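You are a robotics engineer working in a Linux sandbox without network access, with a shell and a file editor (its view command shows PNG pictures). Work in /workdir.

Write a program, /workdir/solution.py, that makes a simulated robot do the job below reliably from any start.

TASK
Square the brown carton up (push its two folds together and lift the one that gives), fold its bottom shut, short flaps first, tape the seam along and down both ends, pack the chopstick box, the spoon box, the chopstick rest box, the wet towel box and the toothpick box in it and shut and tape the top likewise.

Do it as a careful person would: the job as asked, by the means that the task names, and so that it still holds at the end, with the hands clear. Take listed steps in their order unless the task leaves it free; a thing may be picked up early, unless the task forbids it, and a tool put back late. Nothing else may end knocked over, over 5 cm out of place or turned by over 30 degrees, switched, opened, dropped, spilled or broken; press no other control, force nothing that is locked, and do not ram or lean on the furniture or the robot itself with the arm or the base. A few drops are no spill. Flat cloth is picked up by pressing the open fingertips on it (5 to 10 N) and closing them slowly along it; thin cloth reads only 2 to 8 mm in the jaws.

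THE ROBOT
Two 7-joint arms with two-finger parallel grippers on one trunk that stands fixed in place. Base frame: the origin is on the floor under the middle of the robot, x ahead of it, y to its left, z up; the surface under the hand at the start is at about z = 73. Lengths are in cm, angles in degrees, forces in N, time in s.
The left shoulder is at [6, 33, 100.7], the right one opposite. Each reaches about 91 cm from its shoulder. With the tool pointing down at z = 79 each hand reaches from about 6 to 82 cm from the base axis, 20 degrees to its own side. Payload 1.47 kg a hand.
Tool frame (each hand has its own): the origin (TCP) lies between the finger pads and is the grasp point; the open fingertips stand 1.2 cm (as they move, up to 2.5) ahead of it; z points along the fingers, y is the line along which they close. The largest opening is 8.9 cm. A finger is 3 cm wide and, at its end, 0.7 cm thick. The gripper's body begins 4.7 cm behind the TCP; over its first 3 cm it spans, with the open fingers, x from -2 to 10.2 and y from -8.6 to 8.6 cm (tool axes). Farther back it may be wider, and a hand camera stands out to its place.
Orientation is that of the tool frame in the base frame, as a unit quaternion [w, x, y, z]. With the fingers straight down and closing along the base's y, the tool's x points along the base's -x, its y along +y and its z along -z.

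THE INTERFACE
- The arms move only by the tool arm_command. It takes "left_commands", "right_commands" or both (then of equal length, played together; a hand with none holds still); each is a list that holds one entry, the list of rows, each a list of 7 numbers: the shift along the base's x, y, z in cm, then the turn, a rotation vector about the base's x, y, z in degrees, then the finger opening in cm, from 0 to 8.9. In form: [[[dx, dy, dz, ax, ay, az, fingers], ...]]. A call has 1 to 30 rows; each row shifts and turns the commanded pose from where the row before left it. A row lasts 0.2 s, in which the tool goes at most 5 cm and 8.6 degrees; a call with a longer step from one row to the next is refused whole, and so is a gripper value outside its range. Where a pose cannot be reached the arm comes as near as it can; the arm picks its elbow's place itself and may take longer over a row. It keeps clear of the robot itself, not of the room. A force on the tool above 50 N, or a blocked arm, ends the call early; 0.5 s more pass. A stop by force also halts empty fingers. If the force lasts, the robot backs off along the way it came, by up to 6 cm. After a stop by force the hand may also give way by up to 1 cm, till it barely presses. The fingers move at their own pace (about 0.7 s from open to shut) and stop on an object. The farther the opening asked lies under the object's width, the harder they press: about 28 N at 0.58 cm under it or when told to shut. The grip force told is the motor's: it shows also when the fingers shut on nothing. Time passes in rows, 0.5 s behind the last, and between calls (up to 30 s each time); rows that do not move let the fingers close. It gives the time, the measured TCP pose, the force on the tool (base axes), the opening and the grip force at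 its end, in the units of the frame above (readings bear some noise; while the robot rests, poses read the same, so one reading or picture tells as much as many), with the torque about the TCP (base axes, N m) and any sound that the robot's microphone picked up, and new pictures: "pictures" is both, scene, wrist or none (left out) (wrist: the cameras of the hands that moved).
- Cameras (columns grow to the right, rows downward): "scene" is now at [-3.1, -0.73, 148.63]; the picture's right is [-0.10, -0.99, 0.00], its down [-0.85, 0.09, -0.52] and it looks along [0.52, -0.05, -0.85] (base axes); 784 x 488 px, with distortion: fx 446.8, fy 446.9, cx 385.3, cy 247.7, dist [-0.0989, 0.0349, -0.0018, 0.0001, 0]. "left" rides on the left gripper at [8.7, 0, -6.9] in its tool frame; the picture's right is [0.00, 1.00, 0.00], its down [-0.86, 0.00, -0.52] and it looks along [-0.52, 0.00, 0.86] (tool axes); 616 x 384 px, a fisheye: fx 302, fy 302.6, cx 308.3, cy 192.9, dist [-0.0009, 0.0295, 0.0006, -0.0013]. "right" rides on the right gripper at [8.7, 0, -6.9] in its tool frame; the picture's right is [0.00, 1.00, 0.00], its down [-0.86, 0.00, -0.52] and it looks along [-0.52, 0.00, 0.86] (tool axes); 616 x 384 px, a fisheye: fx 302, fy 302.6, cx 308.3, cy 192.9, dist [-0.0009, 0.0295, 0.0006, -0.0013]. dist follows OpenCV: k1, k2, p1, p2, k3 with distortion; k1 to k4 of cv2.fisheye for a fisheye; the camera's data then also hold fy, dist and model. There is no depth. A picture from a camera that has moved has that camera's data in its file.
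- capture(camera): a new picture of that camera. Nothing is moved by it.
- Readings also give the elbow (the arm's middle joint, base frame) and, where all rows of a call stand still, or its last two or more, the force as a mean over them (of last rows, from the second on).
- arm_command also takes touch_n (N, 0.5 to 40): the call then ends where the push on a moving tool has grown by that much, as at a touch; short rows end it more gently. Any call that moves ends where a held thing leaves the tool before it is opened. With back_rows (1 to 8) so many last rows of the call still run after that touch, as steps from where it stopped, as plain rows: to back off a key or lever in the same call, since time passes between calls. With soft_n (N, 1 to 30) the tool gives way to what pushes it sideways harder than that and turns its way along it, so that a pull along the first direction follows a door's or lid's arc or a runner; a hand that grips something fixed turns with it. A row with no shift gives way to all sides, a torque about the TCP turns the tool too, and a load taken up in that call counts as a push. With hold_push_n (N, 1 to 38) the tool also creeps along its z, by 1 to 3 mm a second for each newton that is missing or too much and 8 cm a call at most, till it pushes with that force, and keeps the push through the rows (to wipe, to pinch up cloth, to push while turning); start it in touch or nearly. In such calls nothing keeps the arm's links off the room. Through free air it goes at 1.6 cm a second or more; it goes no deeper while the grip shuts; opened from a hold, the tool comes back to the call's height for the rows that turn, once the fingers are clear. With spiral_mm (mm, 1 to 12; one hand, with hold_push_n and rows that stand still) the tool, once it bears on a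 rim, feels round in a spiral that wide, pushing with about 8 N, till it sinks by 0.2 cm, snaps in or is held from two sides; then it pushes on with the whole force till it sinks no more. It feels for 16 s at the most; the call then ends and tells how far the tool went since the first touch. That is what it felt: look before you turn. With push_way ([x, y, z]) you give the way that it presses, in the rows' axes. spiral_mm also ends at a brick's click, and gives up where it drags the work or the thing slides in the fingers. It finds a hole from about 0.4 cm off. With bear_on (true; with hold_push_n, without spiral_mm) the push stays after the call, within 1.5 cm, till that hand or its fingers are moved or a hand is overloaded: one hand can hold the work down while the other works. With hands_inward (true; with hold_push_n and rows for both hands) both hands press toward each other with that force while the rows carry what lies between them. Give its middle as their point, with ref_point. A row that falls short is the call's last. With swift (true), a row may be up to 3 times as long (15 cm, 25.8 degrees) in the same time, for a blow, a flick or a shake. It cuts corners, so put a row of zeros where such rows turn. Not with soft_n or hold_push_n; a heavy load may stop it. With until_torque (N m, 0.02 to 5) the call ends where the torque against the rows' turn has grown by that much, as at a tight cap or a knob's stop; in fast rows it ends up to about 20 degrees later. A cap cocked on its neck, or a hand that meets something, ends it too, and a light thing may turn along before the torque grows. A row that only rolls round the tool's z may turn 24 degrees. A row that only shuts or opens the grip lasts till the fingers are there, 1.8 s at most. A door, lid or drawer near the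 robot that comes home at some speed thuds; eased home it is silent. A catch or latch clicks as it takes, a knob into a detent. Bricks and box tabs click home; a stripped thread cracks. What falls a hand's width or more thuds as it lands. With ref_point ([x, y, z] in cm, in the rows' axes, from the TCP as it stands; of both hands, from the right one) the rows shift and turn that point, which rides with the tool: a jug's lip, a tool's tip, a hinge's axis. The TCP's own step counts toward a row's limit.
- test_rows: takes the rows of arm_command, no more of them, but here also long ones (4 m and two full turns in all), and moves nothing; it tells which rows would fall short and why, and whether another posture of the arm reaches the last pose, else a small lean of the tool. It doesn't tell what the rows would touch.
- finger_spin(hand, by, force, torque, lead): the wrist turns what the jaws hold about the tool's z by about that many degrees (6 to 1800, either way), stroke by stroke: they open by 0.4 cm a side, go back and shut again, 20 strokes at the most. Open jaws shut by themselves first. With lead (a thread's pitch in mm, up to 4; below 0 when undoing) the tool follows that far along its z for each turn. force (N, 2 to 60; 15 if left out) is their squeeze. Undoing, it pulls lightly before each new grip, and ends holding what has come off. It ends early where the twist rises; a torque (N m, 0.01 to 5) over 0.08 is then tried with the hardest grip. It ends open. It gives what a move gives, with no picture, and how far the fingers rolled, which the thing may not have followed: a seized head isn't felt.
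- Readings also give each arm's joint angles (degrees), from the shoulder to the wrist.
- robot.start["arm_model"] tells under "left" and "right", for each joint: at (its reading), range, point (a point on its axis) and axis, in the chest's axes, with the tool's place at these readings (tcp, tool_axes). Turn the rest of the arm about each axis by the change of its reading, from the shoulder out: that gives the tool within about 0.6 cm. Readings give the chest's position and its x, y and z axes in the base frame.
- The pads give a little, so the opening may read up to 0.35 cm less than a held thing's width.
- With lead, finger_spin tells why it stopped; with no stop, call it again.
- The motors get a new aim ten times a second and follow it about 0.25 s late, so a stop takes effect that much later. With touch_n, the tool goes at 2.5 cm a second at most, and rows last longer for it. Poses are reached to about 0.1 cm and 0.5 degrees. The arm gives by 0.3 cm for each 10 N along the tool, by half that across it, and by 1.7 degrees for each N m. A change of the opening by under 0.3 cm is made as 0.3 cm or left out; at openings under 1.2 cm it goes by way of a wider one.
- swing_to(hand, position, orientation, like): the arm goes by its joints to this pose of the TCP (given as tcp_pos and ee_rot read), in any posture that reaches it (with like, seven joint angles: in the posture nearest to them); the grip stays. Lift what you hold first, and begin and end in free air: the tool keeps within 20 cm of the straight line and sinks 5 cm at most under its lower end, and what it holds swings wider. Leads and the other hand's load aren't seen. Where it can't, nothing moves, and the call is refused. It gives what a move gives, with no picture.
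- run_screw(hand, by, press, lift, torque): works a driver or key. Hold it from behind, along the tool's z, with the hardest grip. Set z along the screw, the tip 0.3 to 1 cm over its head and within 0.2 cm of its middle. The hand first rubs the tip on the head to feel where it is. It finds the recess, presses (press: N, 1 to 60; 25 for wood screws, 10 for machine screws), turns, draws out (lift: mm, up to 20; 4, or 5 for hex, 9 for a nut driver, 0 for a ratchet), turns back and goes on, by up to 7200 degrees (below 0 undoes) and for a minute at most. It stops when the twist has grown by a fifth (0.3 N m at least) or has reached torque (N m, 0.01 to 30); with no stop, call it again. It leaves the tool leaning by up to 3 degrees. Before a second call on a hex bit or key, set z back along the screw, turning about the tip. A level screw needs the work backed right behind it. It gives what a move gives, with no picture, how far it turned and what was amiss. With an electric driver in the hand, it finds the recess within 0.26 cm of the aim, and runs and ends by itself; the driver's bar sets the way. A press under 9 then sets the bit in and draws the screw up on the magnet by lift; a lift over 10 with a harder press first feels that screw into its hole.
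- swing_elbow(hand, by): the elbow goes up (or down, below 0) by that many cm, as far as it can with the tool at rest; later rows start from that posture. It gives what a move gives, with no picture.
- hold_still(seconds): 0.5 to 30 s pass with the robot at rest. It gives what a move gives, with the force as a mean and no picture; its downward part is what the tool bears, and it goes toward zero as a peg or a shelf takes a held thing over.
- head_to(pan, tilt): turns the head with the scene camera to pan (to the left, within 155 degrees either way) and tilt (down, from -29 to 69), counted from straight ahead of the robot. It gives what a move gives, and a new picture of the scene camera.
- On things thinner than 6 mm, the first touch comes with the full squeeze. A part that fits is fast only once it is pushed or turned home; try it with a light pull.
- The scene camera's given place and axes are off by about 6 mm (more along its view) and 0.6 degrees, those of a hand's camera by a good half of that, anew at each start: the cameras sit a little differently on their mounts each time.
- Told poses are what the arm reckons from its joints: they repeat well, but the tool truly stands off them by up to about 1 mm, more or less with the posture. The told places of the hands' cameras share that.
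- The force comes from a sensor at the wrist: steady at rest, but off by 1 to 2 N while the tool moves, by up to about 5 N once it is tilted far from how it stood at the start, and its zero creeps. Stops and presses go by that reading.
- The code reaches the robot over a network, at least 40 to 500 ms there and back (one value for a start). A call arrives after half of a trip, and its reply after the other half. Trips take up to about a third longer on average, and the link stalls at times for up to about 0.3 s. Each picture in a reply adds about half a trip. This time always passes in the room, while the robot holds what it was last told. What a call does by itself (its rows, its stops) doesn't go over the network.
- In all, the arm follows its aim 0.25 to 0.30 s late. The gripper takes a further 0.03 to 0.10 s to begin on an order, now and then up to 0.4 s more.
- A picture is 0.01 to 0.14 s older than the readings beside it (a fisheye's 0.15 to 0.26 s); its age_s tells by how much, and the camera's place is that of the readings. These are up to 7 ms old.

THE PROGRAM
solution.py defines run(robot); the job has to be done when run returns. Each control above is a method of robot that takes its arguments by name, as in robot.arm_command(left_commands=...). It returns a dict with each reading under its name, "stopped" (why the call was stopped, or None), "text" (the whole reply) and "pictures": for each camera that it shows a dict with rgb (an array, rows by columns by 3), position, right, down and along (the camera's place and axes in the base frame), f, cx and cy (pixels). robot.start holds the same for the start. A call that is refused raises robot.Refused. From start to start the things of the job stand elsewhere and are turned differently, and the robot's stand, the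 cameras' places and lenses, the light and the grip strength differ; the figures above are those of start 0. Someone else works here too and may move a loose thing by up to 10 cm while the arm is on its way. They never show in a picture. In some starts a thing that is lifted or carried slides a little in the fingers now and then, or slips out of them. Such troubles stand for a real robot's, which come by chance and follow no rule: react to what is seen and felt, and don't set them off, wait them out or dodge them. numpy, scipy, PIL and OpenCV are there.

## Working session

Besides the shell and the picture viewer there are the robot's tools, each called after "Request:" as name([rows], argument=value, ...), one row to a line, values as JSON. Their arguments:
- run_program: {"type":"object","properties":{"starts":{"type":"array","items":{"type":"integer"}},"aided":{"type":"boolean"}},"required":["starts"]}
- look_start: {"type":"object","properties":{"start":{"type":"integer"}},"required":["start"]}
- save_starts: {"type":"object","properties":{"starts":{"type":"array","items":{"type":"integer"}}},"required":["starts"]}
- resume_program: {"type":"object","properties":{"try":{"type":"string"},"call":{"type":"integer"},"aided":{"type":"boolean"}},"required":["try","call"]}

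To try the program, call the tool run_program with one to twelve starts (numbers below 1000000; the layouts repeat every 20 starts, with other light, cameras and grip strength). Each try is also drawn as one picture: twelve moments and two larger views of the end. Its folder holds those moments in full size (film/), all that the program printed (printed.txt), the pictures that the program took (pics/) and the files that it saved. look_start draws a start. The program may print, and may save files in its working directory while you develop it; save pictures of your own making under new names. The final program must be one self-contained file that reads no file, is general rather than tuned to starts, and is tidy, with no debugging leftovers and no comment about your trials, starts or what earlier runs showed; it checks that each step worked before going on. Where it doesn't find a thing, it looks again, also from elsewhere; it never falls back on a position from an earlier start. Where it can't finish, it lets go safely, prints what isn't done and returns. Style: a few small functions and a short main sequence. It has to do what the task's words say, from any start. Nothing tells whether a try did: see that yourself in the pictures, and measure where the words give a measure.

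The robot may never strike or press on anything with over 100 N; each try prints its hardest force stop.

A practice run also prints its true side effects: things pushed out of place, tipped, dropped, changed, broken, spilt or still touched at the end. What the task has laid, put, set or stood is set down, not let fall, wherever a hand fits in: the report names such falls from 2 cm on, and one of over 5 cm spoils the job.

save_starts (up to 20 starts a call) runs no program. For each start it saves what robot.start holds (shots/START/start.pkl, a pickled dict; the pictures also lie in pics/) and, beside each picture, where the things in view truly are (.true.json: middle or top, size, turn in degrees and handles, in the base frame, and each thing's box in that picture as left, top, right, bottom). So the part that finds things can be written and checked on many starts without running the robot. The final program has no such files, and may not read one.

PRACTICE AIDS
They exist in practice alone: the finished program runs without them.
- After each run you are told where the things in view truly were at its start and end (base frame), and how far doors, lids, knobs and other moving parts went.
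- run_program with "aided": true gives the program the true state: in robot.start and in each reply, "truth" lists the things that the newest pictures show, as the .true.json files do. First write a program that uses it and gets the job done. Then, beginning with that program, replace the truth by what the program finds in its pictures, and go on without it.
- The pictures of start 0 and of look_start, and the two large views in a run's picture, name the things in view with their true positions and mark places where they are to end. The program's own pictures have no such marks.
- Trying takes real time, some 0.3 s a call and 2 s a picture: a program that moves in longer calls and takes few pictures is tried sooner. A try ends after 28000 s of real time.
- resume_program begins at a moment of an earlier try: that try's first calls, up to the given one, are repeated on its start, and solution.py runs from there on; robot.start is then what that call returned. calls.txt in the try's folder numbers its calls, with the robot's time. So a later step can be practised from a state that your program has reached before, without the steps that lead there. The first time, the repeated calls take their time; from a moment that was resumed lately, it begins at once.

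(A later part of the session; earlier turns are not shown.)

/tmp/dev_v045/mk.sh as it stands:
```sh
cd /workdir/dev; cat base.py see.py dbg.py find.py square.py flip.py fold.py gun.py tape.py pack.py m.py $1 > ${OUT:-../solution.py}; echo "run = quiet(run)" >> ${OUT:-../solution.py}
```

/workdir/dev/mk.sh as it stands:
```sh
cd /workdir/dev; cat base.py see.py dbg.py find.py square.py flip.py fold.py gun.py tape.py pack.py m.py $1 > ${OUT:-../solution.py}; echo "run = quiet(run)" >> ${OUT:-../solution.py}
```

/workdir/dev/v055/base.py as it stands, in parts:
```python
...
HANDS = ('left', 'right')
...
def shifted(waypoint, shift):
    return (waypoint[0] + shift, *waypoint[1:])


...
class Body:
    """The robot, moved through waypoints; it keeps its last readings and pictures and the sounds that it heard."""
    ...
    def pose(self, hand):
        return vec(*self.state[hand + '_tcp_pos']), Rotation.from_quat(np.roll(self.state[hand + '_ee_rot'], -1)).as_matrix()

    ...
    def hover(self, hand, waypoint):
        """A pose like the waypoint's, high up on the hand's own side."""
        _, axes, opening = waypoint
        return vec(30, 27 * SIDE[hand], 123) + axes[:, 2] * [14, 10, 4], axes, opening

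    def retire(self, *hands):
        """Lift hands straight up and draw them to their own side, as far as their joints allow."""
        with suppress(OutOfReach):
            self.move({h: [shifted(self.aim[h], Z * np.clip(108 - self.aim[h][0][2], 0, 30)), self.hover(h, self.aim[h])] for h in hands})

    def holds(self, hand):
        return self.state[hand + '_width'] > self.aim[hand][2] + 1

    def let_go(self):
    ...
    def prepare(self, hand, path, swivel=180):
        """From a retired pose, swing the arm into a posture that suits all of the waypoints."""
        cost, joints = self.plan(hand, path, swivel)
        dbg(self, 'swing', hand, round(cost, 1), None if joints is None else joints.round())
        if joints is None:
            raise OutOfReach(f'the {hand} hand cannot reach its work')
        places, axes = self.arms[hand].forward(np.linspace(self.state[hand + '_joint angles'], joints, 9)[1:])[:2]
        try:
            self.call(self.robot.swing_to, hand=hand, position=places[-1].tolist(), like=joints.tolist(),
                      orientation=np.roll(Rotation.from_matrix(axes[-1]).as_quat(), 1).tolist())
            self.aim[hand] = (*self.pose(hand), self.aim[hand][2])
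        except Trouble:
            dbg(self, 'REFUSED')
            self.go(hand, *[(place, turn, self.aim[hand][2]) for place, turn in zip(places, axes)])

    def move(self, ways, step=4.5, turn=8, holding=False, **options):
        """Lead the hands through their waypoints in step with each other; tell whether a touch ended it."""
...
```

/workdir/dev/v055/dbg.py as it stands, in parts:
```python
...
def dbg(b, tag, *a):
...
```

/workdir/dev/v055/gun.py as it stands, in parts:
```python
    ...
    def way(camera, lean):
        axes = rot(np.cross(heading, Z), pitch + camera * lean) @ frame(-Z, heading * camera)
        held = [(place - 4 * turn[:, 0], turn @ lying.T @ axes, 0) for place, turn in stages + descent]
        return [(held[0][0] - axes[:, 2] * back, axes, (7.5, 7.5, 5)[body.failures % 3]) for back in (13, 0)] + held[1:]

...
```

```bash
cd /workdir; grep -h "out of reach\|fell short\|approached" runs/0[3-5]*/printed.txt | cut -c1-200 | sort | uniq -c | sort -rn | head; grep -n "69[01]\.[0-9] s" runs/056_start141/calls.txt; grep -n -B3 -A3 " 68[5-9]\.[0-9] s" runs/056_start141/calls.txt | cut -c1-100; cat dev/flip.py dev/fold.py
```

```text
      9 seal: the right hand fell short of its aim
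      3 pack: the right hand fell short of its aim
      3 left hand out of reach, approached as far as the arm can: row 2 (row 2: joint 4 at its end (1 is at the sh
      3 TROUBLE seal: the right hand fell short of its aim
      2 left hand out of reach, approached as far as the arm can: row 2 (row 2: the arm is stretched; short by 0
      2 left hand out of reach, approached as far as the arm can: row 1 (row 1: the arm is stretched; short 
      1 seal: the tape gun is out of reach
      1 left hand out of reach, approached as far as the arm can: row 6 (row 6: the arm is stretched; short by 
      1 left hand out of reach, approached as far as the arm can: row 5 (row 5: the arm would meet the other arm;
      1 left hand out of reach, approached as far as the arm can: row 5 (row 5: the arm would meet the other arm
326:326 690.2 s arm_command
327:327 691.4 s arm_command
328:328 691.5 s capture
320-320 670.1 s arm_command
321-321 674.4 s arm_command
322-322 681.0 s arm_command
323:323 685.2 s arm_command
324:324 686.5 s arm_command
325:325 687.9 s arm_command
326-326 690.2 s arm_command
327-327 691.4 s arm_command
328-328 691.5 s capture


# Turning the carton over

def flip(body, guess, goal):
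    """Press the end walls between both hands and roll the carton a quarter turn away from the robot."""
    start = measure(body, guess)
    depth, _, height = size(start.thing) / 2

    def grip(hand, share, out=0, up=0):
        heading = rot(Z, start.yaw + share * (goal.yaw - start.yaw))
        roll, along = heading @ rot(Y, 90 * share), heading[:, 1] * SIDE[hand]
        middle = start.place + share * (goal.place - start.place) + Z * (height * cos(90 * share) + depth * sin(90 * share) + up)
        slant = roll @ rot(Y, -45) @ -Z
        return tips(middle + along * (12.4 + out) - roll[:, 0] * 1.2, frame(slant * sin(30) - along * cos(30), -slant), 3, x=1.5)

    def arc(hand, out):
        return [grip(hand, share, out, 1.5) for share in np.linspace(0, 1, 7)]

    for h in HANDS:
        body.prepare(h, [grip(h, 0, 10, 18), grip(h, 0, 3), *arc(h, 0)[::2], grip(h, 1, 8, 14)])
    body.move({h: [grip(h, 0, 10, 18), grip(h, 0, 9, 11)] for h in HANDS})
    require(not moved(body, start), 'the carton has been moved')
    require(not body.move({h: [grip(h, 0, 6, 2), grip(h, 0, 3)] for h in HANDS}, touch_n=12), 'something is in the way of the hands')
    out, rest = -.4, body.force('left') - body.force('right')
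    for _ in range(6):
        body.move({h: [grip(h, 0, out)] for h in HANDS}, step=.5)
        squeeze = (body.force('left') - body.force('right') - rest) @ rot(Z, start.yaw)[:, 1] / 2
        dbg(body, 'squeeze', out, squeeze)
        if squeeze > 11:
            break
        out -= (14 - squeeze) / 24
    require(squeeze > 11, 'no carton between the hands')
    body.move({h: arc(h, out) for h in HANDS}, step=2, turn=6, holding=True)
    body.move({h: [grip(h, 1, out, -1.5)] for h in HANDS}, step=.25, touch_n=3)
    dbg(body, 'down', body.pose('left')[0][2] - grip('left', 1)[0][2])
    body.move({h: [shifted(body.aim[h], rot(Z, goal.yaw)[:, 1] * SIDE[h] * 3)] for h in HANDS}, step=.7)
    body.move({h: [grip(h, 1, 5, 4), grip(h, 1, 10, 16)] for h in HANDS})
    body.retire(*HANDS)


# Folding the flaps

def on_rim(pose):
    """Function that gives the point so far along, across and above the middle of the rim that the flaps fold over."""
    return lambda along, across, up: pose.place + rot(Z, pose.yaw) @ vec(across, along, size(pose.thing)[2] + up)


def leaning(hand, pose, angle, camera):
    """Tool axes that point down, the hand leaning toward its own end of the carton."""
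    return frame(rot(Z, pose.yaw) @ (-Z * cos(angle) - SIDE[hand] * Y * sin(angle)), rot(Z, pose.yaw) @ camera)


def at_short_flap(pose, hand, angle, off=0, up=0, lean=15):
    """Waypoint with a fingertip on the back of a hand's short flap, when that is folded in by an angle."""
    off += .2 + 1.5 * abs(cos(angle + lean))
    spot = on_rim(pose)(SIDE[hand] * (12.2 - 5 * sin(angle) + off * cos(angle)), -3.5, 5 * cos(angle) - .4 + up + off * sin(angle))
    return tips(spot, leaning(hand, pose, lean, SIDE[hand] * Y), 0)


def over_short_flaps(pose, along, up):
    """Waypoint with one of the left hand's open fingers over each short flap."""
    return tips(on_rim(pose)(along, 3.6, up), leaning('left', pose, np.interp(up, [6, 13], [0, 22]), X), 8.9)


def at_long_flap(pose, side, along, angle, up=0):
    """Waypoint with the right fingertip on the edge of the near (-1) or far (1) long flap, folded in by an angle."""
    spot = on_rim(pose)(along, side * (8.9 - 8.5 * sin(angle)), 8.5 * cos(angle) + .2 * sin(angle) + .4 + up)
    return tips(spot, leaning('right', pose, 38, X), 0)


def crease(body, pose, side, along):
    """Press on a long flap's edge and lead it down; the left hand leaves the short flaps once the near one covers them."""
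    edge = partial(at_long_flap, pose, side, along)
    body.go('right', edge(0, 4), edge(0, .8))
    require(body.go('right', edge(0, -1.2), step=.3, touch_n=3), 'there is no flap under the finger')
    require(body.press('right', -Z, 16, most=2.3) < 2.2, 'the finger has slid off the flap')
    level = body.aim['right'][0][2] - edge(0)[0][2]
    body.go('right', *[edge(a, level) for a in (5, 10, 16, 22, 28, 35, 42, 50, 58)], step=.6)
    if side < 0:
        body.go('left', *[over_short_flaps(pose, *place) for place in ((0, 6), (0, 12), (15, 15))])
    body.go('right', *[edge(a) for a in (68, 78, 89)], step=1)
    body.go('right', *[edge(a, .5) for a in (70, 55, 40)], edge(30, 5), step=2)
    dbg(body, 'angles')


def fold(body, guess, shape):
    """Fold the short flaps in and crease the long ones over them, so that the carton takes that shape once they are pressed."""
    seen = measure(body, guess)
    pose = seen._replace(thing=shape)
    short, span, edge = [partial(waypoint, pose) for waypoint in (at_short_flap, over_short_flaps, at_long_flap)]
    for h, later in zip(HANDS, ([span(4, 12), span(0, 0)], [edge(-1, -9.4, 0), edge(1, 0, 0)])):
        body.prepare(h, [short(h, 0, 4, 12), short(h, 0), short(h, 104), *later])
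    body.move({h: [short(h, 0, 4, 12), short(h, 0, 2.5, 6)] for h in HANDS})
    require(not moved(body, seen), 'the carton has been moved')
    body.move({h: [short(h, 0, 2)] for h in HANDS})
    body.move({h: [short(h, a) for a in range(0, 105, 13)] for h in HANDS}, step=1)
    dbg(body, 'angles')
    body.go('right', short('right', 102, lean=35))
    body.go('left', short('left', 60, 1), short('left', 60, 1, 12), span(4, 13), span(2.5, 7))
    body.go('left', span(2.5, 0), span(0, 0), span(0, -1), step=1)
    clear = shifted(short('right', 90, 12, lean=35), rot(Z, pose.yaw) @ Y * -8)
    body.go('right', short('right', 90, 2, lean=35), clear, edge(-1, -12, 0, 6))
    dbg(body, 'angles')
    crease(body, pose, -1, -9.4)
    crease(body, pose, 1, 0)
    body.retire(*HANDS)
```

```bash
cd /workdir/dev; python3 - <<'E'
s=open('base.py').read()
old=s[s.index("    def retire(self, *hands):"):s.index("    def holds(self, hand):")]
new='''    def retire(self, *hands):
        """Lift hands straight up and draw them to their own side, each as far as their joints allow."""
        ways = {h: [shifted(self.aim[h], Z * np.clip(108 - self.aim[h][0][2], 0, 30)), self.hover(h, self.aim[h])] for h in hands}
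        for first in (0, 1):
            with suppress(OutOfReach):
                return self.move({h: way[first:] for h, way in ways.items()})

'''
s=s.replace(old,new)
s=s.replace("                self.aim[hand] = (*self.pose(hand), self.aim[hand][2])\n                raise OutOfReach","                self.aim.update({h: (*self.pose(h), self.aim[h][2]) for h in hands})\n                raise OutOfReach")
open('base.py','w').write(s)
E
cat x_from.py x_t.py; sed -n '/^ *6[0-9][0-9] /p' ../runs/056_start143/printed.txt | cut -c1-150 | sed -n '1,60p' | grep -n "bare\|grip\|survey BOX\|straddle"; grep -B8 -A14 "not in the jaws" ../runs/056_start143/printed.txt | cut -c1-150
```

```text
_steps = steps
def steps(board, home):
    s = list(_steps(board, home)[10]); s[3] = [Slot(3, .4), Slot(4.8, .4)]
    return [s]
def calibrate(body, gun):
    body.mount['right'] = vec(-.29, .1, -.12)
    return gun


def run(robot):
    b = Body(robot); b.aim = {h: (*b.pose(h), 0) for h in HANDS}
    b.call(robot.capture, camera='scene'); dbg(b, 'start'); print({n: (t.get('centre'), t.get('yaw')) for n, t in truths(b).items() if n in ('brown carton', 'red tape gun', 'brown carton back wall', 'teal prep board')})
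    b.look('right')
    for k in range(8):
        b.nudge('right', -Z * .3); dbg(b, 'down')
    b.look('right'); b.nudge('right', Z * 2.4)
    try: print(b.nudge('right', -Z * 2.6, step=.3, touch_n=6))
    except Trouble as t: print(t)
    dbg(b, 'end')
5:  616 survey BOXES[1] [37. 28.] -87.4 q 0.34 err None
6:  620 survey BOXES[1] [37.  27.9] -87.9 q 0.97 err None
7:  625 bare spoon box 0.0
8:  626 straddle 1.8 0 l[36.9 28.1 83.8]F[0 0 0]w6.8
9:  631 grip l[37. 28. 78.]F[2 0 2]w5.0
18:  678 survey BOXES[2] [45.  27.6] 87.6 q 0.40 err None
19:  682 survey BOXES[2] [44.7 27.5] 87.7 q 0.90 err None
20:  686 bare chopstick rest box 2.0
21:  688 straddle 1.8 0 l[44.7 27.6 83.3]F[0 0 0]w6.3
  667 survey HALF_SHUT [53.   0.1] -0.2 q 0.79 err None
  671 area chopstick rest box [np.float32(0.0)]
  671 find BOXES[2] [47. 29.] 84 q 0.63 err None
  671 swing left 9.8 [ 36. -49.  -9. 125. -18.  83.  27.]
  678 survey BOXES[2] [45.  27.6] 87.6 q 0.40 err None
  682 survey BOXES[2] [44.7 27.5] 87.7 q 0.90 err None
  686 bare chopstick rest box 2.0
  688 straddle 1.8 0 l[44.7 27.6 83.3]F[0 0 0]w6.3
pack: the chopstick rest box is not in the jaws
  699 find HALF_SHUT [55.  1.] 0.0 q 0.32 err None
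  699 swing right 1.2 [  5. -56.   6. 138.  -2.  56.  11.]
  704 find HALF_SHUT [53.5  0.5] 0.0 q 0.77 0.82 err None
  704 swing right 7.0 [  8. -48.   4. 125.  -2.  80.  12.]
  709 survey HALF_SHUT [53.1  0. ] -0.1 q 0.81 err None
  713 area chopstick rest box [np.float32(0.0), np.float32(0.0)]
  713 find BOXES[2] [45. 36.] 84 q 0.54 err None
  713 swing left 11.8 [ 77. -66. -22. 133. -57.  86.  55.]
  721 find BOXES[2] [43.5 34.5] -84 q 0.86 0.84 err None
  721 swing left 11.5 [ 36. -49.  -9. 125. -18.  83.  27.]
  726 survey BOXES[2] [43.1 34.5] 87.0 q 0.37 err None
  729 survey BOXES[2] [42.8 34.4] 87.8 q 0.90 err None
  733 bare chopstick rest box 5.0
  738 survey BOXES[2] [43.1 34.4] 87.5 q 0.39 err None
```

```bash
cd /workdir/dev; cat > x_t.py <<'E'


def run(robot):
    b = Body(robot); dbg(b, 'start')
    b.retire('left'); print(b.pose('left')[0], b.aim['left'][0])
    b.retire(*HANDS); print(b.pose('left')[0], b.pose('right')[0])
E
sh mk.sh x_t.py
```

```text
(no output)
```

Request:
resume_program(try="056_start141", call=326, aided=true)

```text
start 141: the program ran to its end; ended at 692 s after 3 calls; force stops 0; side effects: none; picture: runs/057_start141/film.png
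truly, at the start (base frame, cm): chopstick box middle [70.1, -44.4, 75.3], turned 146.0 degrees; brown carton inside top [61.0, 10.6, 82.6], turned -90.0 degrees; spoon box middle [54.4, 33.6, 75.6], turned -88.0 degrees; chopstick rest box middle [62.4, 33.1, 75.3], turned -93.0 degrees; wet towel box middle [70.4, 33.5, 75.6], turned -89.0 degrees; toothpick box middle [78.6, 37.1, 75.4], turned -168.0 degrees; brown carton back bottom flap middle [56.0, -6.4, 75.0], turned to 0.0 degrees (shut 90.0, open 0.0); brown carton back wall middle [65.3, -6.4, 75.0], turned to 178.0 degrees (shut 90.0, open 0.0); brown carton front bottom flap middle [56.1, 10.6, 74.0], turned to 0.0 degrees (shut 90.0, open 0.0); teal prep board middle [65.9, 1.0, 73.4], turned -90.0 degrees; brown carton left bottom flap middle [56.5, 14.1, 74.7], turned to 0.0 degrees (shut 90.0, open 0.0); red tape gun middle [65.5, -28.4, 76.7], turned 0.0 degrees; brown carton back top flap middle [74.7, -6.5, 75.0], turned to 0.0 degrees (shut 90.0, open 0.0); brown carton left wall middle [65.5, 14.1, 74.7], turned to 2.0 degrees (shut 90.0, open 0.0); brown carton front top flap middle [74.9, 10.5, 74.0], turned to 0.0 degrees (shut 90.0, open 0.0); brown carton left top flap middle [74.5, 14.0, 74.7], turned to 0.0 degrees (shut 90.0, open 0.0)
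truly, at the end (base frame, cm): brown carton middle [68.6, 0.1, 79.0], turned -90.0 degrees; chopstick box middle [66.2, 0.3, 76.0], turned -89.0 degrees; brown carton inside top [59.9, 0.0, 74.6], turned -90.0 degrees; spoon box middle [54.0, 3.7, 76.3], turned 91.0 degrees; chopstick rest box middle [59.9, -4.9, 76.0], turned -90.0 degrees; wet towel box middle [70.4, 33.5, 75.6], turned -89.0 degrees; toothpick box middle [78.6, 37.1, 75.4], turned -168.0 degrees; brown carton right top flap middle [60.0, -12.1, 88.0], turned to 1.4 degrees (shut 90.0, open 0.0); brown carton back top flap middle [51.3, 0.0, 88.4], turned to 0.5 degrees (shut 90.0, open 0.0)
truly, parts that move: brown carton back bottom flap turns from 90 (shut) to 0 (open) degrees: 0 at the start, 0 to 90.3 on the way, 90 at the end; brown carton back wall turns from 90 (shut) to 0 (open) degrees: 178 at the start, 45 to 178 on the way, 90.1 at the end; brown carton front bottom flap turns from 90 (shut) to 0 (open) degrees: 0 at the start, -0.8 to 90.3 on the way, 90.1 at the end; brown carton left bottom flap turns from 90 (shut) to 0 (open) degrees: 0 at the start, 0 to 96.3 on the way, 89.8 at the end; brown carton back top flap turns from 90 (shut) to 0 (open) degrees: 0 at the start, -0.3 to 4.9 on the way, 0.5 at the end; brown carton left wall turns from 90 (shut) to 0 (open) degrees: 2 at the start, 2 to 135 on the way, 89.9 at the end; brown carton front top flap turns from 90 (shut) to 0 (open) degrees: 0 at the start, -1 to 3.8 on the way, -0.9 at the end; brown carton left top flap turns from 90 (shut) to 0 (open) degrees: 0 at the start, 0 to 3.3 on the way, 1.5 at the end
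```

```bash
cd /workdir; grep -v '^ *$' runs/057_start141/printed.txt | grep -v -E '^(left|right)_' | cut -c1-170
```

```text
  686 start l[ 59.9  -2.5 100.3]F[ 0 -1  0]w5.3
  687 SHORT [ 29.9  27.  119. ] 43.70394787486104 0.24294853591675675 [27.8, 51.2, 22.9, 24.3, -18.2, 105.9, 127.9] t: 687.1
left hand out of reach, approached as far as the arm can: row 2 (row 2: the arm is stretched; short by
[ 29.9  27.1 119.1] [ 29.9  27.  119. ]
[ 29.8  27.1 119.1] [ 35.5 -26.9 119.2]
```

```bash
cd /workdir; sh dev/fin.sh; python3 -m pyflakes solution.py 2>&1 | head; python3 -c "
import ast;ast.parse(open('solution.py').read())"; grep -n -i -E "dbg|truth|open\(|pickle|aided" solution.py; wc -l solution.py; cp solution.py dev/final_058.py; mkdir -p dev/v058; cd dev; cp base.py see.py dbg.py find.py square.py flip.py fold.py gun.py tape.py pack.py m.py v058/
```

```text
python3.13: No module named pyflakes
1197 solution.py
```

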